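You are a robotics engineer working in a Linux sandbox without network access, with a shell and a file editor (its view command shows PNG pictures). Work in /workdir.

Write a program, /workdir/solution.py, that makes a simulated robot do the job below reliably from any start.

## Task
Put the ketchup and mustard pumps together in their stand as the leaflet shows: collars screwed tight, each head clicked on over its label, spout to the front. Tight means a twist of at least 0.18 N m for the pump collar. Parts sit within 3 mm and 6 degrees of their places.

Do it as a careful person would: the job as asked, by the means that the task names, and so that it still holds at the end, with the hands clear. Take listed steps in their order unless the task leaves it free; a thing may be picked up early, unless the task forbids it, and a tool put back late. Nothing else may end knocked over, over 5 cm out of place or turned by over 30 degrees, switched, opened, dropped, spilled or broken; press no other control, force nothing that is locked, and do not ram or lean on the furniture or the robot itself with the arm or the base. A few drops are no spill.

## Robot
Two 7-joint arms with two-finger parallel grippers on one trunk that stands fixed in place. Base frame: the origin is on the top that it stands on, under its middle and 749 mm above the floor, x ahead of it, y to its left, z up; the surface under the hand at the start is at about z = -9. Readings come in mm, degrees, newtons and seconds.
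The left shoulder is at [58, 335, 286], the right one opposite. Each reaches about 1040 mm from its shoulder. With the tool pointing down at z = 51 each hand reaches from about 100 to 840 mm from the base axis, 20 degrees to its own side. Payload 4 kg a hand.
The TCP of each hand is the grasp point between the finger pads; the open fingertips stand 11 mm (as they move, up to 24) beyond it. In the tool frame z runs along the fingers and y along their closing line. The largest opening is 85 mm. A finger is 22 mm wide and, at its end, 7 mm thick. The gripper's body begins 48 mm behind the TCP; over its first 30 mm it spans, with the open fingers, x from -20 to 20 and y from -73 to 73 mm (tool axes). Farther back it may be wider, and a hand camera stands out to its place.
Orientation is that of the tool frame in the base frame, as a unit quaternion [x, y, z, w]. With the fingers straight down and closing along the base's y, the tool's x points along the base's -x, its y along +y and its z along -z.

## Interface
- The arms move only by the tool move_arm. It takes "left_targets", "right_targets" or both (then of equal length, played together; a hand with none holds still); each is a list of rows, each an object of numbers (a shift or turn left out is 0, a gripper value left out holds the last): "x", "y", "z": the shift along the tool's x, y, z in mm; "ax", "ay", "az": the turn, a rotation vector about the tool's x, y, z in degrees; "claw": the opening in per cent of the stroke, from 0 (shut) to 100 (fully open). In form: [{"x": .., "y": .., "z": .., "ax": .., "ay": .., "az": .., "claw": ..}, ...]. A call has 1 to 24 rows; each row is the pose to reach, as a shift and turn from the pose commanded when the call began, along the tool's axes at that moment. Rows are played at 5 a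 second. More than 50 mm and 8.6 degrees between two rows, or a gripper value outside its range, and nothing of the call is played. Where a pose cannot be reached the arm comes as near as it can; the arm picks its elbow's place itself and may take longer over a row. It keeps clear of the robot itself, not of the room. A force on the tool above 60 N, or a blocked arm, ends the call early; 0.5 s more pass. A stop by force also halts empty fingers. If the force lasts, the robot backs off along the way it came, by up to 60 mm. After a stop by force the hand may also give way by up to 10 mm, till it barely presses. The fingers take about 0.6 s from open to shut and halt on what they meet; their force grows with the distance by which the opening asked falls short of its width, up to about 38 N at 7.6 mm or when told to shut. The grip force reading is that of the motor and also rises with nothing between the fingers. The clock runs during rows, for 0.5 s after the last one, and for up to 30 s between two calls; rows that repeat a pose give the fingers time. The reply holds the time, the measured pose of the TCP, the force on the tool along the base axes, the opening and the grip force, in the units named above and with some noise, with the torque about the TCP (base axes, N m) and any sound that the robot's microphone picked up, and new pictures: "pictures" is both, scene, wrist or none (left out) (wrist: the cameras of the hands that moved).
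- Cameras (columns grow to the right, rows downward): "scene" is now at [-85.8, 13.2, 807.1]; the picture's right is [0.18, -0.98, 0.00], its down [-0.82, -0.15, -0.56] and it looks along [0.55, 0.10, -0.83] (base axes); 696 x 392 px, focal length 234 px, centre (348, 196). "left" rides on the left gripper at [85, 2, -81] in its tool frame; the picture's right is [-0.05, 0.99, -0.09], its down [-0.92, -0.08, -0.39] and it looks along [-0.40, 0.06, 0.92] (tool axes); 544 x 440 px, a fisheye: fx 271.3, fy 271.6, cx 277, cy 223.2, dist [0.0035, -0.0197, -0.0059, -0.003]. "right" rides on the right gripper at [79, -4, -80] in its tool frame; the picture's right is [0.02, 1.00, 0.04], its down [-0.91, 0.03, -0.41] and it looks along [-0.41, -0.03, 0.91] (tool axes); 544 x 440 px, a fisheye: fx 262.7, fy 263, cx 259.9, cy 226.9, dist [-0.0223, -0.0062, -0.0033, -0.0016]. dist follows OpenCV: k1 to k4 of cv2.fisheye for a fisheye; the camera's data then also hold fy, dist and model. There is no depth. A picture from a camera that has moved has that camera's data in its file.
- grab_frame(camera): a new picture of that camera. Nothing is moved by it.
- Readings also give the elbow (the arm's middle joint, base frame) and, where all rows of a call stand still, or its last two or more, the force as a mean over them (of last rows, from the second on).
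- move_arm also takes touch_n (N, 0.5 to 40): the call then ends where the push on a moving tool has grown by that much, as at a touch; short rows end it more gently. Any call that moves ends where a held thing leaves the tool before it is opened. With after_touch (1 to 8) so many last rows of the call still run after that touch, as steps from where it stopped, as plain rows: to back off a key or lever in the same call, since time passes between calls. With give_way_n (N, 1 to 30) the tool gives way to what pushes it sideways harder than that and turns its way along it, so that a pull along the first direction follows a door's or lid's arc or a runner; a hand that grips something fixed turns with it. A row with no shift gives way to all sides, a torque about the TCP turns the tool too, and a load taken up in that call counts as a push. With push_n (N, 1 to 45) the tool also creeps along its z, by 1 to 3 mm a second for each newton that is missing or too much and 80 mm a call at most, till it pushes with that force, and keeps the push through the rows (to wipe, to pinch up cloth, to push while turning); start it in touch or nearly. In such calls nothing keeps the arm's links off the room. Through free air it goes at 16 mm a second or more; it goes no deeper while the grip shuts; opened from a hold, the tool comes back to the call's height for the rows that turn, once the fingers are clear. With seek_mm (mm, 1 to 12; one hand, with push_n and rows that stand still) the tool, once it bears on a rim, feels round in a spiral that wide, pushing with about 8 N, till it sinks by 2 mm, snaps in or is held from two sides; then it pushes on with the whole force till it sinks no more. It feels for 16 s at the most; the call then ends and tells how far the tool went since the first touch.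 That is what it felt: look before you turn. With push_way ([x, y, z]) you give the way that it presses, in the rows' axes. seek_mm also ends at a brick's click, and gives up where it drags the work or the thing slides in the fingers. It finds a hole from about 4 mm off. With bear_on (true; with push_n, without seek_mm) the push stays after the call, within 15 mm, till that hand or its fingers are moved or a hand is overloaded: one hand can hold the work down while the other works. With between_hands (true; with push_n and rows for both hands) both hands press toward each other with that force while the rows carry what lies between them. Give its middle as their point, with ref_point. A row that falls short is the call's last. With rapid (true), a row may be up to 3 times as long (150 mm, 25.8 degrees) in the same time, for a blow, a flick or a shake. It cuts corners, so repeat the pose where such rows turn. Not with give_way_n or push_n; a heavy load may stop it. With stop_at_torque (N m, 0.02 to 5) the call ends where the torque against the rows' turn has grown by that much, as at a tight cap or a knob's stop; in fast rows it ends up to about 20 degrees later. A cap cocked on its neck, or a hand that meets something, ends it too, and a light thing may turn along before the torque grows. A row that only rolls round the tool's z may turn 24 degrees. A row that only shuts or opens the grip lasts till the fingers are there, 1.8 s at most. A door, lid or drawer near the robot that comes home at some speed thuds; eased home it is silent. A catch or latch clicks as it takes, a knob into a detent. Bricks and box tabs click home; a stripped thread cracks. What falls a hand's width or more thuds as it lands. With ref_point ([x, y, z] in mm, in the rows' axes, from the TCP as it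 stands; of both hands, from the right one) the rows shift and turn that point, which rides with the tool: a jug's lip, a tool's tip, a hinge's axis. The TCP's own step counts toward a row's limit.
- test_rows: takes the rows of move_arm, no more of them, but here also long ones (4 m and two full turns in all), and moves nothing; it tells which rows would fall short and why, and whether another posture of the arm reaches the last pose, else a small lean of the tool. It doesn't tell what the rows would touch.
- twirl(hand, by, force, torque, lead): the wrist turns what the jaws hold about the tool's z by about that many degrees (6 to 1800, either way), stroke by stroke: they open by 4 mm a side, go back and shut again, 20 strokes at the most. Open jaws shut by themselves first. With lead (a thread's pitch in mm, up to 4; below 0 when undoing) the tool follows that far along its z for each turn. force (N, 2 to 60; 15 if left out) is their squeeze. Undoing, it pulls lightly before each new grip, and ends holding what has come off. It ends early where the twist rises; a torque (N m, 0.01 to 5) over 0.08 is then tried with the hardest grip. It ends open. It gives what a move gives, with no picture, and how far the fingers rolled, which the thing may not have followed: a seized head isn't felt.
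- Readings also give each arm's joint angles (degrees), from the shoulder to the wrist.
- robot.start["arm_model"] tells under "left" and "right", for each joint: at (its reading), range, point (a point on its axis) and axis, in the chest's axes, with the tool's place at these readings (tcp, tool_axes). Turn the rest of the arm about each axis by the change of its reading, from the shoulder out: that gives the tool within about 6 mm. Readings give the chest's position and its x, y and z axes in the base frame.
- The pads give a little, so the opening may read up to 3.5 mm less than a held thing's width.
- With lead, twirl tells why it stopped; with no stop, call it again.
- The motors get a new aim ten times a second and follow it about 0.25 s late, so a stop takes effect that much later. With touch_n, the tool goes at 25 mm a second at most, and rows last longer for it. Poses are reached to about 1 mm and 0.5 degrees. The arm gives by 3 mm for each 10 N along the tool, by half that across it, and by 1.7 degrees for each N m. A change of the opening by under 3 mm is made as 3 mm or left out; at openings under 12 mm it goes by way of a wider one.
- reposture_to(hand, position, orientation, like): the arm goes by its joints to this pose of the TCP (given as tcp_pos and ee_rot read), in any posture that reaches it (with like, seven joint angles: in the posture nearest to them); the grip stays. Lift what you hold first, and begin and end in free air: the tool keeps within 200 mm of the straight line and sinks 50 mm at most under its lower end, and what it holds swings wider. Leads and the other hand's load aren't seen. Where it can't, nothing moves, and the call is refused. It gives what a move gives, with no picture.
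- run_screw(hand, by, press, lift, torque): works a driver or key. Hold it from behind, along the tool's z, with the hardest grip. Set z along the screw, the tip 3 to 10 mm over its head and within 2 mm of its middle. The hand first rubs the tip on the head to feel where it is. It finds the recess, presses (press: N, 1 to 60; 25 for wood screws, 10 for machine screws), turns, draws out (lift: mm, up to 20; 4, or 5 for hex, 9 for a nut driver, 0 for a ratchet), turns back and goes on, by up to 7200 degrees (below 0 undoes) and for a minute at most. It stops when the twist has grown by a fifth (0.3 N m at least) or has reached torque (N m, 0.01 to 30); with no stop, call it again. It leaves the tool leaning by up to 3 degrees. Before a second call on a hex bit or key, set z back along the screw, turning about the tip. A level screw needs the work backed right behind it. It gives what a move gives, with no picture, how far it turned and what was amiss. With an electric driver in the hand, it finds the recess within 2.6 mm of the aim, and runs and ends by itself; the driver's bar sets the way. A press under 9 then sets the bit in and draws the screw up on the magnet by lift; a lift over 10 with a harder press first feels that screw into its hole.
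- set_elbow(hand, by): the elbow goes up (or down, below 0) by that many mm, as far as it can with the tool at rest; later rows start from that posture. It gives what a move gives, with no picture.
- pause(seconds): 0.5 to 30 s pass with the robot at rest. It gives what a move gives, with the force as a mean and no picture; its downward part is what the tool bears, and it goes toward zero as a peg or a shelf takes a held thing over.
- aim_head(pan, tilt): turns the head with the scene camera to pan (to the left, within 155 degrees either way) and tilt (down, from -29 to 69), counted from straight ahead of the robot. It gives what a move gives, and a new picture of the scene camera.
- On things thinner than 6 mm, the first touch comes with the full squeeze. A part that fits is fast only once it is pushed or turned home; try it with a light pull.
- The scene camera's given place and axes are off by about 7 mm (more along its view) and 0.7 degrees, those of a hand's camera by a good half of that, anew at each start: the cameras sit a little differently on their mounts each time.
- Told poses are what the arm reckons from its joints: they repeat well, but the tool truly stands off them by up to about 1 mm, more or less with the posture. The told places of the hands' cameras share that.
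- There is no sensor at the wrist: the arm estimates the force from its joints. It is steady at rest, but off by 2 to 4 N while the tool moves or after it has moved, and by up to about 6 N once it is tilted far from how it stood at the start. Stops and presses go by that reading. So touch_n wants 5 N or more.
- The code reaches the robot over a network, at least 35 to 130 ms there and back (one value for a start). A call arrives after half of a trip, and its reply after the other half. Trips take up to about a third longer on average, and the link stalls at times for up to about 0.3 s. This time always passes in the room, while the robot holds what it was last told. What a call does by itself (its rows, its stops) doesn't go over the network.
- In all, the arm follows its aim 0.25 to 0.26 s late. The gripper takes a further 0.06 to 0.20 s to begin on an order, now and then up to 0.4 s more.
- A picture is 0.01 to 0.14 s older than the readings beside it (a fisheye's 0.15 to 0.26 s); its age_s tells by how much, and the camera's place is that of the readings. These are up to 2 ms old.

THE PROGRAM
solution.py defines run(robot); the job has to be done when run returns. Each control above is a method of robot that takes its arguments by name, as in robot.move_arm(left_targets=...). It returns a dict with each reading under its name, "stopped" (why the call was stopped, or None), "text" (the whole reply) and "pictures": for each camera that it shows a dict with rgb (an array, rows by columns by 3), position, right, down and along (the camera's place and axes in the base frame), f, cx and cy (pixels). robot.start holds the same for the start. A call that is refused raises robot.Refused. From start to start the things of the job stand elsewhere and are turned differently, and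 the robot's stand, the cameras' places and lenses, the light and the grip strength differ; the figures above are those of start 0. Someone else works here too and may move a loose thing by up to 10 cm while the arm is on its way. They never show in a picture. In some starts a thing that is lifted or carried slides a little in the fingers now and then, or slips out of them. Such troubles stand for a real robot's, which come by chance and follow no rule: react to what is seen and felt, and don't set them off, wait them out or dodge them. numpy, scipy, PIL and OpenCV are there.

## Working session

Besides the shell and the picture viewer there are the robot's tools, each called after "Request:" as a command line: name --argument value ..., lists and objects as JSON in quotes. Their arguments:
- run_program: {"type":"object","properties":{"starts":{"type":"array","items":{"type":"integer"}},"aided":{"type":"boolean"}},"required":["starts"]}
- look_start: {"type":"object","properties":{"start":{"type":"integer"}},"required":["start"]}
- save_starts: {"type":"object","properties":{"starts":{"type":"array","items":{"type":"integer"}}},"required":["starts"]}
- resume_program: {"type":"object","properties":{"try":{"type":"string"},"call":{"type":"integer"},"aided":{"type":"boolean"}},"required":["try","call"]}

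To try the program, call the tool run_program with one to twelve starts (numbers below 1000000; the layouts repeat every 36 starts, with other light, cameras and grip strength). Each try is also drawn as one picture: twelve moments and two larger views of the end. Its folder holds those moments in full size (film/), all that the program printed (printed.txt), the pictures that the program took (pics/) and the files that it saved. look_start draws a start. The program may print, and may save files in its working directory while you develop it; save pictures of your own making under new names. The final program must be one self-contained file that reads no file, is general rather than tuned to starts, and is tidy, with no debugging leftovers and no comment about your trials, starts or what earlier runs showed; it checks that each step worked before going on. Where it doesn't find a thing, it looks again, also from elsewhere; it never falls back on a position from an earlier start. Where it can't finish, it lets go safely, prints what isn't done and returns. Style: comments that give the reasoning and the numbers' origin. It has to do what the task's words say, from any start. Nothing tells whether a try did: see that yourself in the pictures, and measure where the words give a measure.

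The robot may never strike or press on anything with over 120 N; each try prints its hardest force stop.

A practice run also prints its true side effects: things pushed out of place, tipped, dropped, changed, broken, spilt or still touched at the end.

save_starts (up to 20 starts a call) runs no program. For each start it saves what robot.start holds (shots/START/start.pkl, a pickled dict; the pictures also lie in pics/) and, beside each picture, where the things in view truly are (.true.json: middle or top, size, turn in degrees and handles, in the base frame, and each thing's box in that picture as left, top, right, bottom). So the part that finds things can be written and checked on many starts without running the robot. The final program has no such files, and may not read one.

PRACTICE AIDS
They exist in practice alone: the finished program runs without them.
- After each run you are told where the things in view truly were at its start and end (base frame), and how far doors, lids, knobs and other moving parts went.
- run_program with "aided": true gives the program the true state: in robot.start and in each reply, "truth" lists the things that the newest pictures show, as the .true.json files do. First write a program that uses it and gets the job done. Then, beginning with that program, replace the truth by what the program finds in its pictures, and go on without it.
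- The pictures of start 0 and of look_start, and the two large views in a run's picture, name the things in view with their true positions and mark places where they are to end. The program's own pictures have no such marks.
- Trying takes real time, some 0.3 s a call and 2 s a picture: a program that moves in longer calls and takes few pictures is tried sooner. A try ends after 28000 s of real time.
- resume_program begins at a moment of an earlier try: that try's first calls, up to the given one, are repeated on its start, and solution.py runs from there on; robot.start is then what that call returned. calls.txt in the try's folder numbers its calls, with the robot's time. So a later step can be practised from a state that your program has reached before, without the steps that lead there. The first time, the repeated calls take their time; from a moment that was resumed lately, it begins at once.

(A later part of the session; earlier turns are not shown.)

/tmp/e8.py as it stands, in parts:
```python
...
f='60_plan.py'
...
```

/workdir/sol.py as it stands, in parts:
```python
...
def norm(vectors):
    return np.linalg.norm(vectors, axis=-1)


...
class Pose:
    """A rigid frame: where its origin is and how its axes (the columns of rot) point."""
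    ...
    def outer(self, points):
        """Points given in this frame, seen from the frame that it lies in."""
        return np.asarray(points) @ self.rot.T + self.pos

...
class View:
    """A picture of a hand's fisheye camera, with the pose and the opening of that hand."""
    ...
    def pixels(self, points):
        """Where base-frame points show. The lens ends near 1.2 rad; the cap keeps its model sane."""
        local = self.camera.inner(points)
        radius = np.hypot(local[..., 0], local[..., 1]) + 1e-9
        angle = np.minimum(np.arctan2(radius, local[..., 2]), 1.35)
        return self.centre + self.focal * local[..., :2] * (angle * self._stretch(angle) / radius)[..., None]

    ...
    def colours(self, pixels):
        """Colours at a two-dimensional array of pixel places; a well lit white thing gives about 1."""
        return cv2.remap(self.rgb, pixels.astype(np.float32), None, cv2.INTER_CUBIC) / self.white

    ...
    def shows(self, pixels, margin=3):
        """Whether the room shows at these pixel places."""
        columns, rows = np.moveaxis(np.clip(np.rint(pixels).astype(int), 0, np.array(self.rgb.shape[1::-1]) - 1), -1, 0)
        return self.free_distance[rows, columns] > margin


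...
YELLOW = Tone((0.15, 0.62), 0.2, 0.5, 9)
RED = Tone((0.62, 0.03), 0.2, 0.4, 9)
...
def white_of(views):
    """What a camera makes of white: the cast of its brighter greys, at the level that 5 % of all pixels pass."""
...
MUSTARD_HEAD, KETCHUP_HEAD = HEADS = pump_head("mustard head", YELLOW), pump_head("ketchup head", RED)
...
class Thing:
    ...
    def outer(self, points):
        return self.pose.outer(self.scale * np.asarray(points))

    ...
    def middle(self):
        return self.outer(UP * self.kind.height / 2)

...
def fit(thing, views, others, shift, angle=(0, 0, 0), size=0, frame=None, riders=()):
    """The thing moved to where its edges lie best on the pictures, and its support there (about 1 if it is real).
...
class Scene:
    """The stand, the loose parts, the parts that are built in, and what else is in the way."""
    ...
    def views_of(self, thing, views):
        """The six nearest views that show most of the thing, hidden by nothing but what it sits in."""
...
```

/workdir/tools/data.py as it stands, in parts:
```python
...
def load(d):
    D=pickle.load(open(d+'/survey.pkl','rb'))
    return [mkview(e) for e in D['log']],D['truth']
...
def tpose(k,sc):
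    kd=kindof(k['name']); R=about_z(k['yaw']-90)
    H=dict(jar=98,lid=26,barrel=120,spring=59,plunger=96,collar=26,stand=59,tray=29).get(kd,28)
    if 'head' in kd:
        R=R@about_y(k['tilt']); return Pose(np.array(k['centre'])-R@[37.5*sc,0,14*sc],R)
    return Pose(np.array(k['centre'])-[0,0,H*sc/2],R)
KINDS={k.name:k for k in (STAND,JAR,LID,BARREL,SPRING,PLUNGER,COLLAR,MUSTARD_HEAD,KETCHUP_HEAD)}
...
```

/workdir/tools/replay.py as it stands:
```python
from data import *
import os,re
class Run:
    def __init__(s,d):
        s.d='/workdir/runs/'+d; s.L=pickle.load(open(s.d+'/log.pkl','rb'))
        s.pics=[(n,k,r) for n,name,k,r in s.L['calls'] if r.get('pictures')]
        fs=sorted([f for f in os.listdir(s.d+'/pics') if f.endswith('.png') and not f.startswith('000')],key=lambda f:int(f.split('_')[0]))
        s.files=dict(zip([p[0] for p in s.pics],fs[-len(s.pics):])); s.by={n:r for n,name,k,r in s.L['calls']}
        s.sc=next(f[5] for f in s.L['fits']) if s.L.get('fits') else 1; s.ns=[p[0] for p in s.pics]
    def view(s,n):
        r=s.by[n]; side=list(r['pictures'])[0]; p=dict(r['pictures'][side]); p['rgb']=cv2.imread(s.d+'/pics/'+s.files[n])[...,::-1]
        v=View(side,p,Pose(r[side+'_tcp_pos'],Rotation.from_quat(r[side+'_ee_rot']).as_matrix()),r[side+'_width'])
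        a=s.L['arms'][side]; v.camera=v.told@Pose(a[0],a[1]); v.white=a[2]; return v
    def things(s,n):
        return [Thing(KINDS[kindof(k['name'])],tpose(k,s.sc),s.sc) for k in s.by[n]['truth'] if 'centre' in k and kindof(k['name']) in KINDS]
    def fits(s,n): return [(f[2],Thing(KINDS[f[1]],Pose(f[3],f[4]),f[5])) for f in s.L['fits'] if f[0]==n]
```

```bash
cd /workdir && cat tools/data.py; cd tools && python3 - <<'P'
from replay import *
r=Run('035_start100')
ns=r.ns[:26]; V=[r.view(n) for n in ns]
h=next(t for n in ns for t in r.things(n) if t.kind is MUSTARD_HEAD)
ims=[]
for n,v in sorted(zip(ns,V),key=lambda p:norm(p[1].camera.pos-h.middle))[:6]:
    im=cv2.imread(r.d+'/pics/'+r.files[n]); p=v.pixels(h.outer([37,0,14])).astype(int)
    print(n,v.side,p,round(norm(v.camera.pos-h.middle)),v.white,v.colours(v.pixels(h.outer([[0,0,27],[50,0,24]]))))
    im=cv2.copyMakeBorder(im,80,80,80,80,0); x,y=np.clip(p,0,[543,439])+80
    ims.append(cv2.resize(im[y-60:y+60,x-70:x+70],None,fx=3,fy=3,interpolation=cv2.INTER_CUBIC))
cv2.imwrite('/workdir/m.png',np.vstack([np.hstack(ims[:3]),np.hstack(ims[3:])]))
P
```

```text
import sys,pickle,glob,time; sys.path.insert(0,'/workdir')
import sol; from sol import *
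np.set_printoptions(suppress=True,precision=2,linewidth=200)
def mkview(e): return View(e['side'],e['pic'],Pose(e['pos'],e['rot']),e['w'])
def load(d):
    D=pickle.load(open(d+'/survey.pkl','rb'))
    return [mkview(e) for e in D['log']],D['truth']
def save(ims,cols,f='/workdir/m.png'):
    h=max(i.shape[0] for i in ims); w=max(i.shape[1] for i in ims)
    W=np.zeros((h*((len(ims)+cols-1)//cols),w*cols,3),np.uint8)
    for k,i in enumerate(ims):
        if i.ndim==2: i=np.dstack([i]*3)
        W[k//cols*h:k//cols*h+i.shape[0],k%cols*w:k%cols*w+i.shape[1]]=np.clip(i,0,255)
    cv2.imwrite(f,W[...,::-1])
def kindof(n):
    for k in ('jar','lid','barrel','spring','plunger','collar','stand','leaflet','tray'):
        if n.endswith(k): return k
    return 'ketchup head' if 'ketchup' in n else 'mustard head'
def loadc(d,close=False):
    import os
    D=pickle.load(open(d+'/survey.pkl','rb'))
    C=pickle.load(open('/workdir/calibs.pkl','rb'))
    v=[mkview(e) for e in D['log']]
    if d not in C:
        C[d]={s:(p.pos,p.rot) for s,p in calibrate(v,*matched_rays(v)).items()}; pickle.dump(C,open('/workdir/calibs.pkl','wb'))
    if close: v+=[mkview(e) for e in D.get('close',[]) if 'other' not in e]
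    for w in v: w.camera=w.told@Pose(*C[d][w.side])
    t=D['truth']
    S={'jar':(57,118,98),'stand':(196,143,59),'tray':(216,275,29),'barrel':(33,33,120)}
    a=np.array([(k['size'],S[kindof(k['name'])]) for k in t if kindof(k['name']) in S]); sc=(a[:,0]*a[:,1]).sum()/(a[:,1]**2).sum()
    return v,t,sc
def tpose(k,sc):
    kd=kindof(k['name']); R=about_z(k['yaw']-90)
    H=dict(jar=98,lid=26,barrel=120,spring=59,plunger=96,collar=26,stand=59,tray=29).get(kd,28)
    if 'head' in kd:
        R=R@about_y(k['tilt']); return Pose(np.array(k['centre'])-R@[37.5*sc,0,14*sc],R)
    return Pose(np.array(k['centre'])-[0,0,H*sc/2],R)
KINDS={k.name:k for k in (STAND,JAR,LID,BARREL,SPRING,PLUNGER,COLLAR,MUSTARD_HEAD,KETCHUP_HEAD)}
def world(d,close=False):
    v,t,sc=loadc(d,close)
    for s in('left','right'):
        W=[w for w in v if w.side==s]; g=white_of([w for w in W if w.tool.pos[2]>280])
        for w in W: w.white=g
    return v,[Thing(KINDS[kindof(k['name'])],tpose(k,sc),sc) for k in t if kindof(k['name']) in KINDS],t
def overlay(th,w,others=(),size=300,R=None,extra=()):
    p=w.pixels(th.edges(w.camera.pos,others)[0]); q=w.pixels(th.outer(th.kind.skin)); c=(q.min(0)+q.max(0))/2; R=R or int((q.max(0)-q.min(0)).max()/2+10)
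    k=size/(2*R); im=cv2.warpAffine(w.rgb,np.array([[k,0,size/2-k*c[0]],[0,k,size/2-k*c[1]]]),(size,size),flags=cv2.INTER_CUBIC)
    if th.kind.tone is DARK: im=(255*(im/255)**.6).astype(np.uint8)
    for x in p: cv2.circle(im,tuple(np.rint((x-c)*k+size/2).astype(int)),1,(0,255,0),-1)
    for e in extra:
        for x in w.pixels(e.edges(w.camera.pos,[o for o in [th,*others] if o is not e and o.kind is not e.kind])[0]): cv2.circle(im,tuple(np.rint((x-c)*k+size/2).astype(int)),1,(255,0,255),-1)
    return im
def seeing(th,v,n=6):
    V=[w for w in v if w.shows(w.pixels(th.outer(th.kind.skin[::5]))).mean()>.7]
    return sorted(V,key=lambda w:norm(w.camera.pos-th.middle))[:n]Traceback (most recent call last):
  File "<stdin>", line 8, in <module>
  File "/workdir/sol.py", line 207, in colours
    return cv2.remap(self.rgb, pixels.astype(np.float32), None, cv2.INTER_CUBIC) / self.white
           ~~~~~~~~~^^^^^^^^^^^^^^^^^^^^^^^^^^^^^^^^^^^^^^^^^^^^^^^^^^^^^^^^^^^^
cv2.error: OpenCV(4.12.0) /io/opencv/modules/imgproc/src/imgwarp.cpp:1821: error: (-215:Assertion failed) ((map1.type() == CV_32FC2 || map1.type() == CV_16SC2) && map2.empty()) || (map1.type() == CV_32FC1 && map2.type() == CV_32FC1) in function 'remap'
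```

View /workdir/m.png

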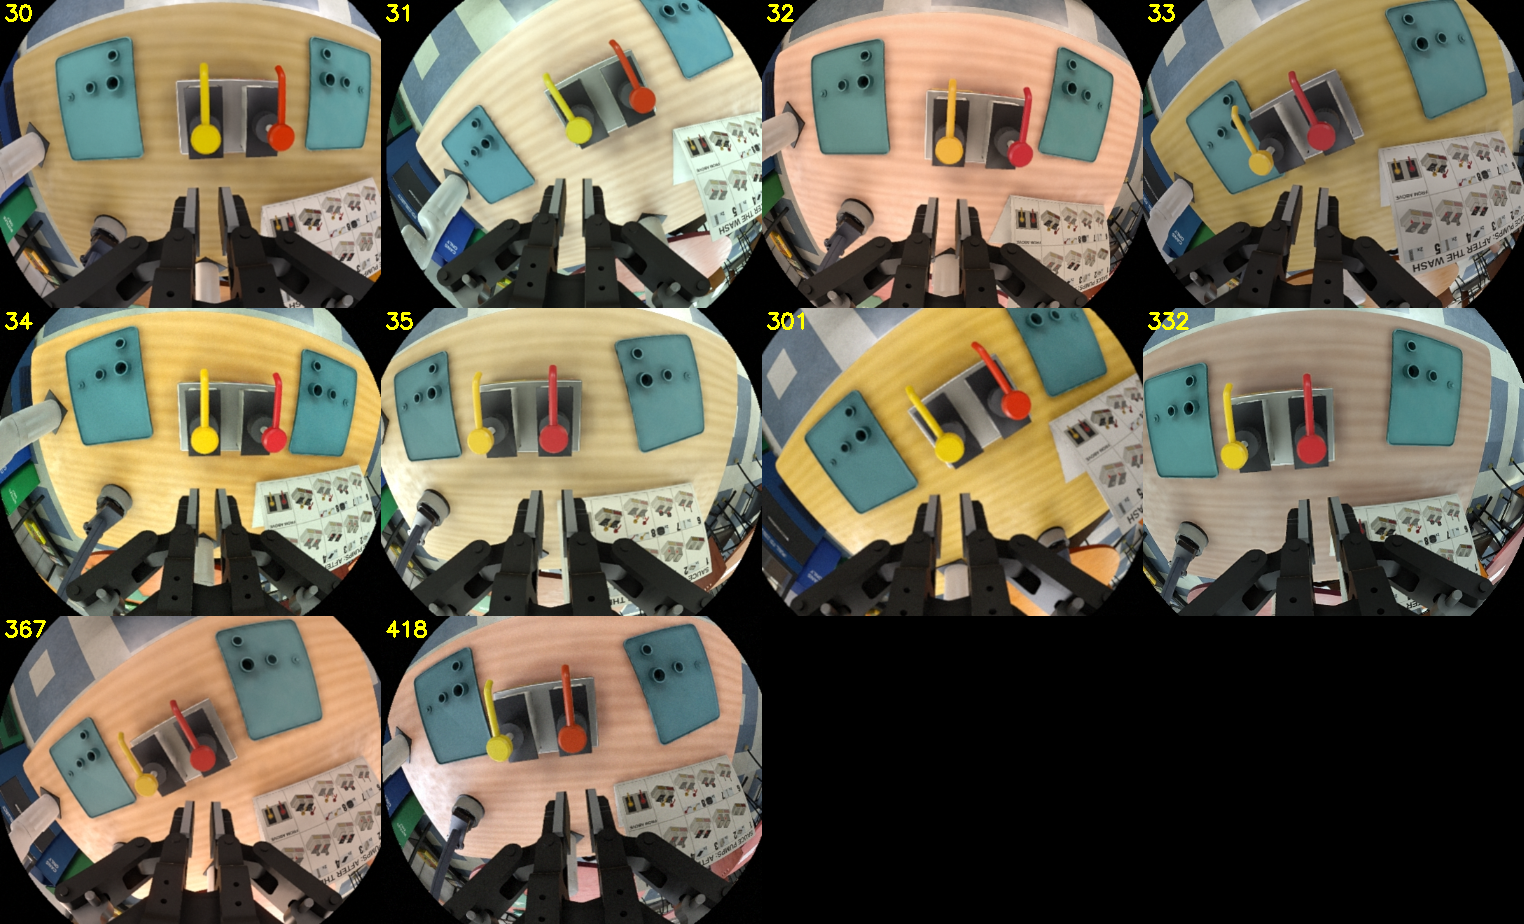

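```bash
cd /workdir/tools && python3 - <<'P'
from replay import *
r=Run('035_start100')
ns=r.ns[:26]; V=[r.view(n) for n in ns]
h=next(t for n in ns for t in r.things(n) if t.kind is MUSTARD_HEAD)
ims=[]
for n,v in sorted(zip(ns,V),key=lambda p:norm(p[1].camera.pos-h.middle))[:6]:
    im=cv2.imread(r.d+'/pics/'+r.files[n]); p=v.pixels(h.outer([37,0,14])).astype(int)
    c=v.colours(v.pixels(h.outer([[[0,0,27],[50,0,24]]])))
    print(n,v.side,p,round(norm(v.camera.pos-h.middle)),v.white,c[0].ravel(),YELLOW(c))
    im=cv2.copyMakeBorder(im,80,80,80,80,0); x,y=np.clip(p,0,[543,439])+80
    ims.append(cv2.resize(im[y-60:y+60,x-70:x+70],None,fx=3,fy=3,interpolation=cv2.INTER_CUBIC))
cv2.imwrite('/workdir/m.png',np.vstack([np.hstack(ims[:3]),np.hstack(ims[3:])]))
P
grep -n -A16 "^def white_of" /workdir/src/*.py
```

```text
14 left [381 127] 394 [255.5  252.   208.93] [0.99 1.   0.78 0.99 0.98 0.78] [[0.08 0.07]]
20 left [297 177] 406 [255.5  252.   208.93] [0.98 1.   0.66 1.   1.01 0.74] [[0.22 0.13]]
17 left [414 165] 439 [255.5  252.   208.93] [0.97 0.97 0.61 0.94 0.92 0.72] [[0.27 0.08]]
44 left [178 212] 440 [255.5  252.   208.93] [0.99 0.96 0.62 1.   1.01 0.86] [[0.25 0.04]]
50 left [291 -71] 451 [255.5  252.   208.93] [0. 0. 0. 0. 0. 0.] [[0. 0.]]
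47 left [79 87] 461 [255.5  252.   208.93] [0.99 1.01 1.03 0.94 0.97 0.82] [[0.   0.04]]
/workdir/src/15_calib.py:85:def white_of(views):
/workdir/src/15_calib.py-86-    """What a camera makes of white: the cast of its brighter greys, at the level that 5 % of all pixels pass."""
/workdir/src/15_calib.py-87-    colours = np.vstack([view.rgb[view.free_distance > 3][::7] for view in views]).astype(float) + 0.5
/workdir/src/15_calib.py-88-    cast = np.ones(3)
/workdir/src/15_calib.py-89-    for _ in range(4):
/workdir/src/15_calib.py-90-        low, high = (colours / cast).min(1), (colours / cast).max(1)
/workdir/src/15_calib.py-91-        grey = (low > 0.78 * high) & (colours.max(1) < 245)
/workdir/src/15_calib.py-92-        grey &= low >= np.median(low[grey])
/workdir/src/15_calib.py-93-        cast = np.median(colours[grey] / colours[grey].mean(1, keepdims=True), 0)
/workdir/src/15_calib.py-94-    return (cast * np.percentile((colours / cast).min(1), 95)).astype(np.float32)
```

View /workdir/m.png

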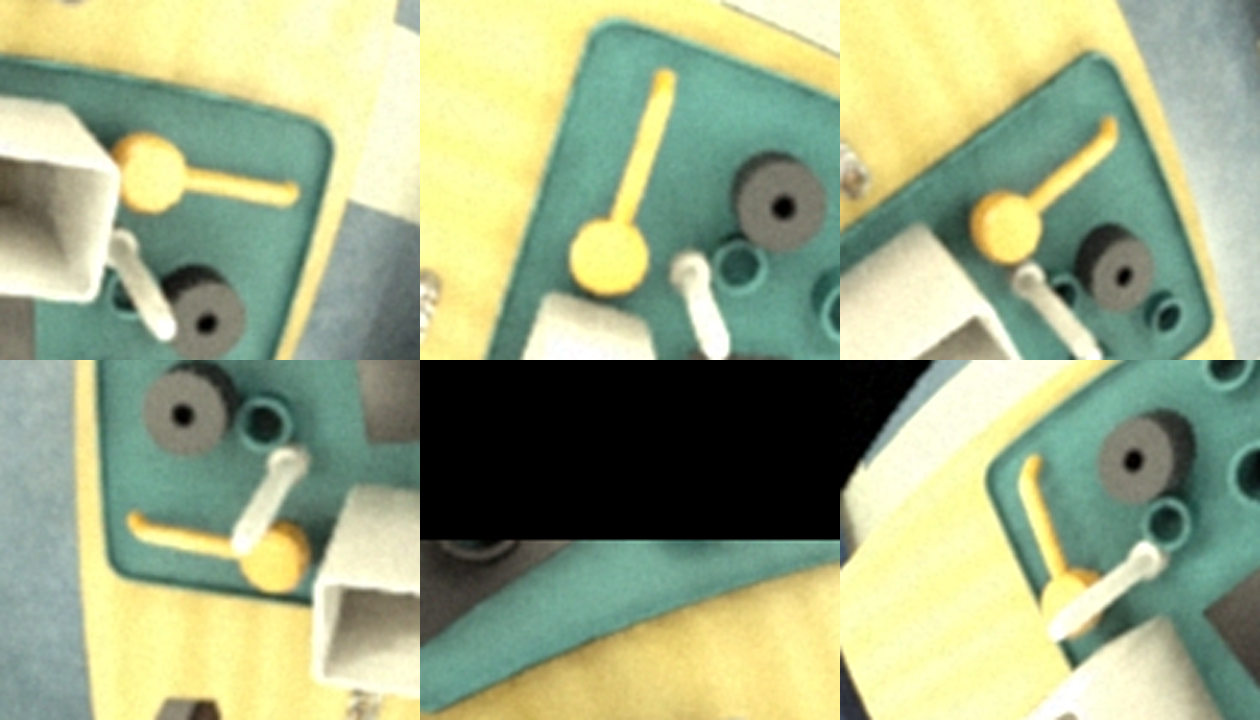

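Request:
save_starts --starts '[1000,1001,1002,1003,1004,1005,1006,1007,1008,1009,1010,1011,1012,1013,1014,1015,1016,1017,1018,1019]'

```text
shots/1000: start.pkl, pics/000_scene.true.json, pics/000_right.true.json, pics/000_left.true.json
shots/1001: start.pkl, pics/000_scene.true.json, pics/000_right.true.json, pics/000_left.true.json
shots/1002: start.pkl, pics/000_scene.true.json, pics/000_right.true.json, pics/000_left.true.json
shots/1003: start.pkl, pics/000_scene.true.json, pics/000_right.true.json, pics/000_left.true.json
shots/1004: start.pkl, pics/000_scene.true.json, pics/000_right.true.json, pics/000_left.true.json
shots/1005: start.pkl, pics/000_scene.true.json, pics/000_right.true.json, pics/000_left.true.json
shots/1006: start.pkl, pics/000_scene.true.json, pics/000_right.true.json, pics/000_left.true.json
shots/1007: start.pkl, pics/000_scene.true.json, pics/000_right.true.json, pics/000_left.true.json
shots/1008: start.pkl, pics/000_scene.true.json, pics/000_right.true.json, pics/000_left.true.json
shots/1009: start.pkl, pics/000_scene.true.json, pics/000_right.true.json, pics/000_left.true.json
shots/1010: start.pkl, pics/000_scene.true.json, pics/000_right.true.json, pics/000_left.true.json
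shots/1011: start.pkl, pics/000_scene.true.json, pics/000_right.true.json, pics/000_left.true.json
shots/1012: start.pkl, pics/000_scene.true.json, pics/000_right.true.json, pics/000_left.true.json
shots/1013: start.pkl, pics/000_scene.true.json, pics/000_right.true.json, pics/000_left.true.json
shots/1014: start.pkl, pics/000_scene.true.json, pics/000_right.true.json, pics/000_left.true.json
shots/1015: start.pkl, pics/000_scene.true.json, pics/000_right.true.json, pics/000_left.true.json
shots/1016: start.pkl, pics/000_scene.true.json, pics/000_right.true.json, pics/000_left.true.json
shots/1017: start.pkl, pics/000_scene.true.json, pics/000_right.true.json, pics/000_left.true.json
shots/1018: start.pkl, pics/000_scene.true.json, pics/000_right.true.json, pics/000_left.true.json
shots/1019: start.pkl, pics/000_scene.true.json, pics/000_right.true.json, pics/000_left.true.json
```

```bash
cd /workdir; ls shots | tr '\n' ' '; ls shots/1000 shots/1000/pics; du -sh shots; df -h /workdir | tail -1; sed -n 62,76p runs/035_start100/log.txt | cut -c1-220; cat src/35_find.py
```

```text
0 1 10 1000 1001 1002 1003 1004 1005 1006 1007 1008 1009 1010 1011 1012 1013 1014 1015 1016 1017 1018 1019 109 11 12 13 14 15 16 17 18 19 2 20 21 22 23 24 25 26 27 28 29 3 36 37 38 4 5 6 7 73 8 9 shots/1000:
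pics
start.pkl

shots/1000/pics:
000_left.json
000_left.png
000_left.true.json
000_right.json
000_right.png
000_right.true.json
000_scene.json
000_scene.png
000_scene.true.json
183M	shots
/dev/vda        252G  8.9G   73G  11% /
    credible stand [(([486., 182., 27.]), 0, (0.85))]
    labels [np.float32(0.006), np.float32(0.006), np.float32(0.465), np.float32(0.0)] 0.9847796070098216
    credible jar [(([ 428., -172., 50.]), 0, (0.85)), (([507., 495., 51.]), 0, (0.66))]
    credible lid [(([508., 402., 14.]), 0, (0.98)), (([443., -71., 14.]), 0, (0.92))]
    credible collar [(([630., 15., 9.]), 0, (1.03)), (([650., 433., 13.]), 0, (0.94))]
    credible barrel [(([386., 405., 57.]), 0, (1.01)), (([ 669., -131., 57.]), 0, (1.0))]
    credible mustard head [(([600., 504., 20.]), 2, (0.55))]
    credible ketchup head [(([ 518., -193., 20.]), 2, (0.86)), (([ 518., -190., 25.]), 56, (0.66)), (([ 517., -197., 24.]), 58, (0.58)), (([ 517., -196., 25.]), 86, (0.5)), (([ 518., -194., 30.]), 175, (0.74))]
    credible plunger [(([599., 459., 48.]), 0, (0.86)), (([ 538., -129., 49.]), 0, (0.88))]
    credible spring [(([392., 25., 27.]), 0, (0.95)), (([545., 583., 26.]), 0, (0.87))]
    credible mustard head [(([600., 503., 20.]), 2, (0.59)), (([600., 504., 30.]), 177, (0.51))]
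96 154.8 r move 13  [373.8, -615.4, 330.0] w 85.2 F [-1.2, 1.8, 0.4] 
98 157.7 l move 11  [458.0, 562.8, 314.9] w 85.2 F [-1.3, -0.5, 0.1] 
99 158.5 l move 1 {'pictures': 'wrist'} [457.9, 562.8, 314.9] w 85.2 F [-1.4, -0.4, 0.2] 
101 160.8 l move 8  [439.4, 716.2, 315.5] w 85.2 F [-1.1, -0.9, 0.8] 
# ---------------------------------------------------------------- finding things

def edge_field(picture):
    """Edge strength (0 to 1) times the cosine and the sine of twice the edge's angle, so that stray edges cancel."""
    rows, columns = (cv2.Sobel(picture, -1, *order, scale=1 / 8).reshape(*picture.shape[:2], -1)
                     for order in ((0, 1), (1, 0)))
    rr, cc, rc = (np.einsum("ijk,ijk->ij", a, b) for a, b in ((rows, rows), (columns, columns), (rows, columns)))
    return np.stack([rr - cc, 2 * rc]) / (rr + cc + 0.035 ** 2)


def unexplained(view, things):
    """The pixels of a view that show the room but none of the given things."""
    mask = (view.free_distance > 4).astype(np.uint8)
    for thing in things:
        for solid in thing.kind.solids:
            pixels = view.pixels(thing.outer(solid.rims))
            cv2.fillConvexPoly(mask, cv2.convexHull(np.rint(pixels).astype(np.int32)), 0)
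    return cv2.erode(mask, np.ones((5, 5), np.uint8))


def merged_level(views, masks, grid, z, tone):
    """All views laid onto the level z. Only what truly is at that height agrees in tone and edges."""
    total, weight = np.zeros((3,) + grid.shape[:2], np.float32), np.full(grid.shape[:2], 0.15, np.float32)
    for view, mask in zip(views, masks):
        near = [np.flatnonzero(abs(line - middle) < 440)
                for line, middle in zip((grid[:, 0, 0], grid[0, :, 1]), view.camera.pos)]
        if min(map(len, near)) > 3:
            window = np.s_[near[0][0]:near[0][-1], near[1][0]:near[1][-1]]
            points = lifted(grid[window], z)
            pixels = view.pixels(points).astype(np.float32)
            colours = view.colours(pixels)
            steepness = unit(view.camera.pos - points)[..., 2] ** 3     # steep views are sharper and less hidden
            share = cv2.remap(mask, pixels, None, cv2.INTER_NEAREST) * steepness.astype(np.float32)
            total[(..., *window)] += share * np.concatenate([tone(colours)[None], edge_field(colours)])
            weight[window] += share
    return total / weight


def section_kernels(thing, z, step):
    """What merged_level should show round a thing at the origin: its tone within, not without, and its edges."""
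    count = int((norm(thing.skin[:, :2]).max() + 8) / step)
    line = (np.arange(-count, count + 1, 0.5) - 0.25) * step
    inside = thing.distance(lifted(np.stack(np.meshgrid(line, line, indexing="ij"), -1), z)) < 0
    inside = cv2.resize(inside.astype(np.float32), None, fx=0.5, fy=0.5, interpolation=cv2.INTER_AREA)
    filled = ndimage.binary_fill_holes(inside > 0)
    band = ndimage.binary_dilation(filled, iterations=4) & ~ndimage.binary_dilation(filled)
    blob, edges = inside / inside.sum() - band / band.sum(), edge_field(0.05 * inside)
    if thing.ribbed:
        edges = np.multiply.outer(about_z(2 * heading(thing.pose.rot[:, 2]))[:2, 0], blob)
    return np.concatenate([blob[None], edges / np.hypot(*edges).sum()]).astype(np.float32)


def likely_places(sample, views, known, low, high, count):
    """Copies of the sample, which stands at the origin, at the places and turns that the views speak for most."""
    kind, step = sample.kind, 2.0 if sample.kind.radius < 50 else 3.0
    grid = np.stack(np.meshgrid(*(np.arange(a, b, step) for a, b in zip(low, high)), indexing="ij"), -1)
    masks = [unexplained(view, known) for view in views]
    heights = [sample.outer(UP * cut)[2] for cut in kind.cuts]
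    if sample.fallen:   # a round thing shows its outline at its middle, a box at its top
        heights = [sample.skin[:, 2].max() - 1 if kind is JAR else sample.middle[2]]
    levels = [merged_level(views, masks, grid, z, kind.tone) for z in heights]
    turned = [sample.at(Pose(rot=about_z(yaw)) @ sample.pose)
              for yaw in range(0, 360 if sample.fallen else kind.symmetry or 1, 6)]
    best, which = np.zeros(grid.shape[:2], np.float32), np.zeros(grid.shape[:2], int)
    for number, thing in enumerate(turned):
        tone, *edges = np.mean([[cv2.filter2D(field, -1, kernel)
                                 for field, kernel in zip(level, section_kernels(thing, z, step))]
                                for level, z in zip(levels, heights)], 0)
        score = np.maximum(tone + 0.15, 0) * (sum(edges) + 0.03)
        which[score > best] = number
        best = np.maximum(best, score)
    found = []
    likely_places.map = best.copy()  # DEBUG
    while len(found) < count and best.max() > 0:
        cell = np.unravel_index(best.argmax(), best.shape)
        thing = turned[which[cell]]
        found.append(thing.at(thing.pose.shifted(lifted(grid[cell], 0))))
        found[-1].score = best[cell]  # DEBUG
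        best[norm(grid - grid[cell]) < 8 + kind.radius / 2] = 0
    return found
```

```bash
cd /workdir && cat > tools/supports.py <<'P'
# true supports in the first survey of logged runs, with the present sol.py; optional picture distortion
from replay import *
import glob,sys,collections
def distort(v,gain,sat=1,blur=0):
    im=v.rgb.astype(np.float32); g=im.mean(2,keepdims=True); im=(g+sat*(im-g))*gain
    if blur: im=cv2.GaussianBlur(im,(0,0),blur)
    v.rgb=np.clip(im,0,255).astype(np.uint8)
def setup(d,*dist):
    r=Run(d); ns=r.ns[:26]; V=[r.view(n) for n in ns]; T={}
    for n in ns:
        for t in r.things(n): T[t.kind.name,tuple(t.middle.round(-1))]=t
    U=[]
    for t in T.values():
        if all(norm(t.middle-u.middle)>8 for u in U): U.append(t)
    if dist:
        for v in V: distort(v,*dist)
    for s in('left','right'):
        W=[w for w in V if w.side==s]; g=white_of(W)
        for w in W: w.white=g
    return r,V,U
def sup(V,U):
    sc=Scene(); sc.loose=U; out=collections.defaultdict(list)
    for t in U:
        vs=sc.views_of(t,V); out[t.kind.name].append(fit(t,vs,sc.things(t),(2,2,2),3*t.turning)[1] if len(vs)>1 else -1)
    return out
if __name__=='__main__':
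    dist=[float(a[1:]) for a in sys.argv[1:] if a[0]=='=']; A=[]
    print(' '*14,*['%7s'%k[:7] for k in KINDS])
    for d in sorted(sum([glob.glob(f'/workdir/runs/{n}*') for n in sys.argv[1:] if n[0]!='='],[])):
        if not os.path.exists(d+'/log.pkl'): continue
        r,V,U=setup(d.split('/')[-1],*dist); o=sup(V,U); A.append([min(o[k] or [9]) for k in KINDS])
        print('%-14s'%d.split('/')[-1],*['%7.2f'%a for a in A[-1]],V[0].white.round().astype(int),V[-1].white.round().astype(int),flush=True)
    print('min           ',*['%7.2f'%a for a in np.min(A,0)]); print('median        ',*['%7.2f'%a for a in np.median(A,0)])
P
cd tools; time python3 supports.py 025 029 031 035
```

```text
                 stand     jar     lid  barrel  spring plunger  collar mustard ketchup
025_start108      0.98    0.96    0.91    1.10    1.03    1.07    0.98    1.17    1.05 [187 194 188] [200 206 206]
025_start109      1.07    0.99    1.09    1.06    0.96    1.02    1.08    0.96    1.06 [184 182 170] [250 251 238]
025_start110      0.96    0.91    0.87    0.93    1.05    0.94    0.94    0.89    0.90 [194 192 163] [208 188 169]
025_start111      1.11    0.94    1.08    1.05    0.88    1.09    0.97    0.93    0.98 [222 234 219] [212 191 188]
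025_start112      1.11    1.12    1.04    1.14    1.10    1.16    1.12    1.18    1.25 [205 203 186] [222 242 228]
025_start113      1.07    1.06    1.01    0.91    0.98    1.00    1.02    1.14    1.10 [214 201 176] [229 218 199]
025_start114      0.90    0.95    1.00    1.01    1.02    0.99    0.92    0.99    1.23 [198 202 182] [254 234 212]
025_start115      1.08    1.07    1.11    1.14    0.83    1.07    0.91    1.23    1.08 [200 222 201] [202 193 188]
025_start116      0.89    0.86    0.89    1.00    0.87    0.86    0.88    0.99    1.12 [194 190 186] [186 193 184]
025_start117      1.07    1.11    1.00    1.13    1.12    1.14    1.03    0.94    1.12 [220 225 226] [209 212 180]
029_start57       1.07    1.01    1.08    1.08    0.75    1.13    1.10    1.24    1.21 [207 218 186] [204 203 185]
029_start58       0.92    0.85    0.87    1.03    0.98    0.96    0.84    1.08    1.05 [201 202 203] [220 209 194]
029_start59       0.99    1.08    1.08    1.10    1.10    1.09    1.06    1.23    1.19 [212 192 178] [230 214 206]
029_start63       1.06    1.04    1.06    1.08    1.02    1.04    1.09    1.06    1.01 [229 213 200] [216 212 206]
029_start64       1.06    0.97    0.86    0.98    0.92    1.07    0.95    1.05    1.15 [176 170 171] [155 173 172]
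029_start65       0.97    0.99    1.01    1.09    1.05    1.02    1.02    0.92    0.92 [228 231 222] [235 206 202]
031_start129      0.98    1.03    1.02    1.06    0.86    1.08    1.02    1.20    1.13 [205 205 192] [230 197 196]
031_start130      1.05    0.88    0.96    1.06    0.98    1.12    1.01    0.88    0.93 [212 213 213] [191 208 184]
031_start58       0.92    0.85    0.86    1.02    0.96    0.99    0.84    1.09    1.04 [200 201 203] [220 210 194]
031_start62       1.00    0.81    0.99    0.99    0.79    1.00    0.91    1.00    1.18 [193 200 170] [208 210 178]
031_start93       1.03    1.11    1.09    1.10    0.95    1.15    1.10    1.19    1.26 [220 206 196] [199 213 178]
031_start94       1.04    0.88    0.95    0.97    1.04    0.99    0.95    0.91    1.07 [246 244 218] [236 226 219]
035_start100      0.85    0.66    0.92    1.00    0.87    0.86    0.96    0.60    0.91 [256 252 209] [256 230 194]
035_start165      0.95    0.86    1.00    0.97    0.72    1.00    0.97    1.14    1.19 [199 184 163] [224 196 177]
035_start223      0.99    0.98    0.94    1.02    1.04    0.98    0.95    1.10    1.08 [194 181 164] [212 189 176]
035_start66       1.12    0.96    1.07    1.21    1.16    1.19    1.07    1.17    1.21 [192 197 180] [183 190 183]
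035_start67       0.90    0.85    0.93    0.98    0.92    0.94    0.96    0.94    1.01 [210 209 186] [190 198 173]
035_start70       0.88    0.87    1.01    0.97    0.91    0.98    0.95    0.91    1.00 [208 202 176] [214 211 190]
035_start71       0.96    0.82    0.99    0.85    1.04    0.91    0.93    1.07    1.03 [190 171 151] [172 166 156]
035_start98       0.95    0.93    0.93    1.03    1.01    0.94    0.99    1.27    1.05 [199 207 196] [199 187 170]
min               0.85    0.66    0.86    0.85    0.72    0.86    0.84    0.60    0.90
median            0.99    0.96    1.00    1.03    0.98    1.01    0.97    1.07    1.07
real	1m31.802s
user	2m20.347s
sys	0m2.526s
```

Request:
save_starts --starts '[1020,1021,1022,1023,1024,1025,1026,1027,1028,1029,1030,1031,1032,1033,1034,1035,1036,1037,1038,1039]'

```text
shots/1020: start.pkl, pics/000_scene.true.json, pics/000_right.true.json, pics/000_left.true.json
shots/1021: start.pkl, pics/000_scene.true.json, pics/000_right.true.json, pics/000_left.true.json
shots/1022: start.pkl, pics/000_scene.true.json, pics/000_right.true.json, pics/000_left.true.json
shots/1023: start.pkl, pics/000_scene.true.json, pics/000_right.true.json, pics/000_left.true.json
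shots/1024: start.pkl, pics/000_scene.true.json, pics/000_right.true.json, pics/000_left.true.json
shots/1025: start.pkl, pics/000_scene.true.json, pics/000_right.true.json, pics/000_left.true.json
shots/1026: start.pkl, pics/000_scene.true.json, pics/000_right.true.json, pics/000_left.true.json
shots/1027: start.pkl, pics/000_scene.true.json, pics/000_right.true.json, pics/000_left.true.json
shots/1028: start.pkl, pics/000_scene.true.json, pics/000_right.true.json, pics/000_left.true.json
shots/1029: start.pkl, pics/000_scene.true.json, pics/000_right.true.json, pics/000_left.true.json
shots/1030: start.pkl, pics/000_scene.true.json, pics/000_right.true.json, pics/000_left.true.json
shots/1031: start.pkl, pics/000_scene.true.json, pics/000_right.true.json, pics/000_left.true.json
shots/1032: start.pkl, pics/000_scene.true.json, pics/000_right.true.json, pics/000_left.true.json
shots/1033: start.pkl, pics/000_scene.true.json, pics/000_right.true.json, pics/000_left.true.json
shots/1034: start.pkl, pics/000_scene.true.json, pics/000_right.true.json, pics/000_left.true.json
shots/1035: start.pkl, pics/000_scene.true.json, pics/000_right.true.json, pics/000_left.true.json
shots/1036: start.pkl, pics/000_scene.true.json, pics/000_right.true.json, pics/000_left.true.json
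shots/1037: start.pkl, pics/000_scene.true.json, pics/000_right.true.json, pics/000_left.true.json
shots/1038: start.pkl, pics/000_scene.true.json, pics/000_right.true.json, pics/000_left.true.json
shots/1039: start.pkl, pics/000_scene.true.json, pics/000_right.true.json, pics/000_left.true.json
```

Request:
save_starts --starts '[1040,1041,1042,1043,1044,1045,1046,1047,1048,1049,1050,1051,1052,1053,1054,1055,1056,1057,1058,1059]'

```text
shots/1040: start.pkl, pics/000_scene.true.json, pics/000_right.true.json, pics/000_left.true.json
shots/1041: start.pkl, pics/000_scene.true.json, pics/000_right.true.json, pics/000_left.true.json
shots/1042: start.pkl, pics/000_scene.true.json, pics/000_right.true.json, pics/000_left.true.json
shots/1043: start.pkl, pics/000_scene.true.json, pics/000_right.true.json, pics/000_left.true.json
shots/1044: start.pkl, pics/000_scene.true.json, pics/000_right.true.json, pics/000_left.true.json
shots/1045: start.pkl, pics/000_scene.true.json, pics/000_right.true.json, pics/000_left.true.json
shots/1046: start.pkl, pics/000_scene.true.json, pics/000_right.true.json, pics/000_left.true.json
shots/1047: start.pkl, pics/000_scene.true.json, pics/000_right.true.json, pics/000_left.true.json
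shots/1048: start.pkl, pics/000_scene.true.json, pics/000_right.true.json, pics/000_left.true.json
shots/1049: start.pkl, pics/000_scene.true.json, pics/000_right.true.json, pics/000_left.true.json
shots/1050: start.pkl, pics/000_scene.true.json, pics/000_right.true.json, pics/000_left.true.json
shots/1051: start.pkl, pics/000_scene.true.json, pics/000_right.true.json, pics/000_left.true.json
shots/1052: start.pkl, pics/000_scene.true.json, pics/000_right.true.json, pics/000_left.true.json
shots/1053: start.pkl, pics/000_scene.true.json, pics/000_right.true.json, pics/000_left.true.json
shots/1054: start.pkl, pics/000_scene.true.json, pics/000_right.true.json, pics/000_left.true.json
shots/1055: start.pkl, pics/000_scene.true.json, pics/000_right.true.json, pics/000_left.true.json
shots/1056: start.pkl, pics/000_scene.true.json, pics/000_right.true.json, pics/000_left.true.json
shots/1057: start.pkl, pics/000_scene.true.json, pics/000_right.true.json, pics/000_left.true.json
shots/1058: start.pkl, pics/000_scene.true.json, pics/000_right.true.json, pics/000_left.true.json
shots/1059: start.pkl, pics/000_scene.true.json, pics/000_right.true.json, pics/000_left.true.json
```

Request:
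save_starts --starts '[1060,1061,1062,1063,1064,1065,1066,1067,1068,1069,1070,1071,1072,1073,1074,1075,1076,1077,1078,1079]'

```text
shots/1060: start.pkl, pics/000_scene.true.json, pics/000_right.true.json, pics/000_left.true.json
shots/1061: start.pkl, pics/000_scene.true.json, pics/000_right.true.json, pics/000_left.true.json
shots/1062: start.pkl, pics/000_scene.true.json, pics/000_right.true.json, pics/000_left.true.json
shots/1063: start.pkl, pics/000_scene.true.json, pics/000_right.true.json, pics/000_left.true.json
shots/1064: start.pkl, pics/000_scene.true.json, pics/000_right.true.json, pics/000_left.true.json
shots/1065: start.pkl, pics/000_scene.true.json, pics/000_right.true.json, pics/000_left.true.json
shots/1066: start.pkl, pics/000_scene.true.json, pics/000_right.true.json, pics/000_left.true.json
shots/1067: start.pkl, pics/000_scene.true.json, pics/000_right.true.json, pics/000_left.true.json
shots/1068: start.pkl, pics/000_scene.true.json, pics/000_right.true.json, pics/000_left.true.json
shots/1069: start.pkl, pics/000_scene.true.json, pics/000_right.true.json, pics/000_left.true.json
shots/1070: start.pkl, pics/000_scene.true.json, pics/000_right.true.json, pics/000_left.true.json
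shots/1071: start.pkl, pics/000_scene.true.json, pics/000_right.true.json, pics/000_left.true.json
shots/1072: start.pkl, pics/000_scene.true.json, pics/000_right.true.json, pics/000_left.true.json
shots/1073: start.pkl, pics/000_scene.true.json, pics/000_right.true.json, pics/000_left.true.json
shots/1074: start.pkl, pics/000_scene.true.json, pics/000_right.true.json, pics/000_left.true.json
shots/1075: start.pkl, pics/000_scene.true.json, pics/000_right.true.json, pics/000_left.true.json
shots/1076: start.pkl, pics/000_scene.true.json, pics/000_right.true.json, pics/000_left.true.json
shots/1077: start.pkl, pics/000_scene.true.json, pics/000_right.true.json, pics/000_left.true.json
shots/1078: start.pkl, pics/000_scene.true.json, pics/000_right.true.json, pics/000_left.true.json
shots/1079: start.pkl, pics/000_scene.true.json, pics/000_right.true.json, pics/000_left.true.json
```

Request:
save_starts --starts '[1080,1081,1082,1083,1084,1085,1086,1087,1088,1089,1090,1091,1092,1093,1094,1095,1096,1097,1098,100]'

```text
shots/1080: start.pkl, pics/000_scene.true.json, pics/000_right.true.json, pics/000_left.true.json
shots/1081: start.pkl, pics/000_scene.true.json, pics/000_right.true.json, pics/000_left.true.json
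shots/1082: start.pkl, pics/000_scene.true.json, pics/000_right.true.json, pics/000_left.true.json
shots/1083: start.pkl, pics/000_scene.true.json, pics/000_right.true.json, pics/000_left.true.json
shots/1084: start.pkl, pics/000_scene.true.json, pics/000_right.true.json, pics/000_left.true.json
shots/1085: start.pkl, pics/000_scene.true.json, pics/000_right.true.json, pics/000_left.true.json
shots/1086: start.pkl, pics/000_scene.true.json, pics/000_right.true.json, pics/000_left.true.json
shots/1087: start.pkl, pics/000_scene.true.json, pics/000_right.true.json, pics/000_left.true.json
shots/1088: start.pkl, pics/000_scene.true.json, pics/000_right.true.json, pics/000_left.true.json
shots/1089: start.pkl, pics/000_scene.true.json, pics/000_right.true.json, pics/000_left.true.json
shots/1090: start.pkl, pics/000_scene.true.json, pics/000_right.true.json, pics/000_left.true.json
shots/1091: start.pkl, pics/000_scene.true.json, pics/000_right.true.json, pics/000_left.true.json
shots/1092: start.pkl, pics/000_scene.true.json, pics/000_right.true.json, pics/000_left.true.json
shots/1093: start.pkl, pics/000_scene.true.json, pics/000_right.true.json, pics/000_left.true.json
shots/1094: start.pkl, pics/000_scene.true.json, pics/000_right.true.json, pics/000_left.true.json
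shots/1095: start.pkl, pics/000_scene.true.json, pics/000_right.true.json, pics/000_left.true.json
shots/1096: start.pkl, pics/000_scene.true.json, pics/000_right.true.json, pics/000_left.true.json
shots/1097: start.pkl, pics/000_scene.true.json, pics/000_right.true.json, pics/000_left.true.json
shots/1098: start.pkl, pics/000_scene.true.json, pics/000_right.true.json, pics/000_left.true.json
shots/100: start.pkl, pics/000_scene.true.json, pics/000_right.true.json, pics/000_left.true.json
```

```bash
cd /workdir && cat > tools/camstats.py <<'P'
from data import *
R=[]
for d in sorted(glob.glob('/workdir/shots/*')):
    S=pickle.load(open(d+'/start.pkl','rb'))
    for s in('left','right'):
        v=View(s,S['pictures'][s],Pose(S[s+'_tcp_pos'],Rotation.from_quat(S[s+'_ee_rot']).as_matrix()),S[s+'_width'])
        m=v.free_distance>3; c=v.rgb[m].astype(float); g=v.rgb.astype(np.float32).mean(2)
        noise=np.median(abs(g-cv2.GaussianBlur(g,(0,0),1.5))[m])
        e1,e2=(np.hypot(*np.gradient(cv2.GaussianBlur(g,(0,0),k))) for k in(.6,2.5)); top=(e2>np.percentile(e2[m],98))&m
        R.append((int(d.split('/')[-1]),s[0],(c.max(1)>248).mean(),np.median(c.mean(1)),np.percentile(c.mean(1),95),noise,e1[top].mean()/e2[top].mean(),*white_of([v])))
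for name,k,sg in(('clipped',2,-1),('dark',4,1),('noise',5,-1),('blur',6,1)):
    print(name,'median %.2f'%np.median([r[k] for r in R]),' '.join('%d%s:%.2f'%(r[0],r[1],r[k]) for r in sorted(R,key=lambda r:sg*r[k])[:14]))
for name,f in(('R/B',lambda r:r[7]/r[9]),('G',lambda r:2*r[8]/(r[7]+r[9]))):
    Q=sorted(R,key=f); print(name,' '.join('%d%s:%.2f'%(r[0],r[1],f(r)) for r in Q[:5]+Q[-5:]))
print([r for r in R if r[0]==100])
P
cd tools; python3 camstats.py | sed 's/np.float[0-9]*//g'
```

```text
clipped median 0.00 100l:0.55 1061l:0.45 1095r:0.40 1022l:0.37 1065r:0.36 1063l:0.29 1095l:0.27 1077l:0.25 1067l:0.25 1082r:0.23 1081r:0.22 1065l:0.20 1017r:0.20 1r:0.20
dark median 196.33 10r:97.67 1033r:137.33 22l:140.67 12r:141.67 6r:153.00 1064l:153.67 1000l:155.33 1026l:155.33 73r:157.67 1076r:159.00 1072r:159.33 6l:160.00 1075r:160.33 21l:161.00
noise median 1.38 38r:2.43 1013r:2.40 20r:2.33 24r:2.31 18r:2.26 1064r:2.25 1024l:2.21 22r:2.21 1067r:2.20 1003r:2.19 5r:2.14 1033r:2.14 1038r:2.13 9r:2.10
blur median 1.84 1092l:1.56 1001l:1.57 1030l:1.59 1015l:1.59 1007l:1.62 73l:1.63 1004l:1.63 36l:1.63 5l:1.63 1020l:1.64 1049l:1.64 1040l:1.65 1019l:1.65 1033l:1.66
R/B 10l:0.86 1054l:0.91 1085l:0.91 1022l:0.92 1000r:0.94 1028l:1.39 1084r:1.42 1012l:1.42 1084l:1.43 1017l:1.54
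G 1095l:0.94 1012l:0.94 1017l:0.95 1084l:0.96 5l:0.96 1073r:1.11 1041l:1.11 28l:1.11 1024l:1.12 1057l:1.13
[(100, 'l', (0.5490463215258855), (211.66666666666666), (245.66666666666666), (1.6529236), (1.6764079), (255.5), (253.75682), (211.19525)), (100, 'r', (0.051493375807188456), (156.33333333333334), (211.66666666666666), (0.94591904), (1.809579), (234.10077), (208.5), (174.46558))]
```

```bash
cd /workdir/tools && cat ../shots/1061/pics/000_left.true.json | head -c 600; echo; python3 - <<'P'
from data import *
import json
R={'mustard':[],'ketchup':[]}
for d in sorted(glob.glob('/workdir/shots/*')):
    S=pickle.load(open(d+'/start.pkl','rb'))
    for s in('left','right'):
        v=View(s,S['pictures'][s],Pose(S[s+'_tcp_pos'],Rotation.from_quat(S[s+'_ee_rot']).as_matrix()),S[s+'_width']); v.white=white_of([v])
        T=json.load(open(f'{d}/pics/000_{s}.true.json')); T=T if isinstance(T,list) else next(x for x in T.values() if isinstance(x,list))
        for k in T:
            if k['name'].endswith('head') and 'centre' in k:
                p=v.pixels(tpose(k,1).outer(np.array([[[x,y,27] for x in(-5,0,5) for y in(-5,0,5)]],float)))
                if v.shows(p).all():
                    c=np.median(v.colours(p)[0],0); l=c.max(); nm=k['name'].split()[0]
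                    R[nm].append([int(d.split('/')[-1]),(c*v.white).max(),np.sort(c*v.white)[1],l,(c[0]-c[1])/(l+.1),(c[1]-c[2])/(l+.1),(YELLOW if nm=='mustard' else RED)(c)])
for nm,r in R.items():
    r=np.array(r); print(nm,len(r),np.percentile(r[:,1:],[10,50,90],axis=0)); print(r[np.argsort(r[:,-1])[:12]])
P
```

```text
{"time_s": 0.0, "things": [{"name": "sauce jar", "centre": [450.0, 49.0, 43.0], "size": [55.0, 114.0, 95.0], "yaw": -84.0, "tilt": 0, "foot_top_z": [-4.0, 91.0], "box": [-9, 109, 48, 187]}, {"name": "pump lid", "centre": [432.0, -96.0, 12.0], "size": [57.0, 116.0, 25.0], "yaw": 179.0, "tilt": 0, "foot_top_z": [-1.0, 24.0], "box": [-10, 126, 6, 156]}, {"name": "pump barrel", "centre": [448.0, -230.0, 54.0], "size": [32.0, 32.0, 116.0], "yaw": -177.0, "tilt": 0, "foot_top_z": [-4.0, 111.0], "box": [-30, 145, -8, 167]}, {"name": "pump spring", "centre": [590.0, -247.0, 24.0], "size": [17.0, 17.0,
mustard 141 [[181.   153.     0.93   0.01  -0.     0.01]
 [215.   183.     1.08   0.1    0.46   0.66]
 [252.   220.     1.23   0.18   0.63   0.97]]
[[1028.    220.    206.      1.21   -0.09   -0.1     0.  ]
 [1017.    147.    136.      0.79   -0.13   -0.07    0.  ]
 [1012.    193.    182.      1.19   -0.14   -0.01    0.  ]
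 [1031.    200.    197.      1.03    0.     -0.03    0.  ]
 [1036.    190.    186.      1.08   -0.01   -0.03    0.  ]
 [1046.    186.    174.      0.82   -0.     -0.02    0.  ]
 [  38.    183.    169.      0.8     0.01   -0.02    0.  ]
 [   4.    220.    220.      1.18    0.     -0.01    0.01]
 [ 100.    217.    214.      0.86    0.01   -0.01    0.01]
 [1000.    190.    183.      1.22    0.02   -0.01    0.01]
 [1050.    212.    186.      0.95    0.01   -0.01    0.01]
 [  20.    222.    216.      1.08    0.     -0.      0.01]]
ketchup 195 [[159.    57.4    0.82   0.    -0.07   0.01]
 [198.   133.     0.99   0.3    0.     0.26]
 [240.2  198.8    1.17   0.61   0.13   0.94]]
[[1012.    182.    176.      1.17   -0.12   -0.06    0.  ]
 [1084.    231.    200.      1.22   -0.03   -0.03    0.  ]
 [1035.    253.    239.      1.09   -0.03   -0.04    0.  ]
 [1016.    213.    208.      1.09   -0.02   -0.02    0.01]
 [1069.    178.    177.      1.05   -0.02   -0.04    0.01]
 [  10.     89.     85.      0.93   -0.02    0.02    0.01]
 [1053.    212.    208.      1.09   -0.01   -0.05    0.01]
 [1014.    248.    231.      1.04   -0.01   -0.03    0.01]
 [1071.    210.    200.      1.25   -0.01    0.      0.01]
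 [  27.    208.    201.      1.02   -0.01   -0.01    0.01]
 [1018.    229.    228.      0.97   -0.01    0.01    0.01]
 [1052.    182.    174.      0.85   -0.01    0.03    0.01]]
```

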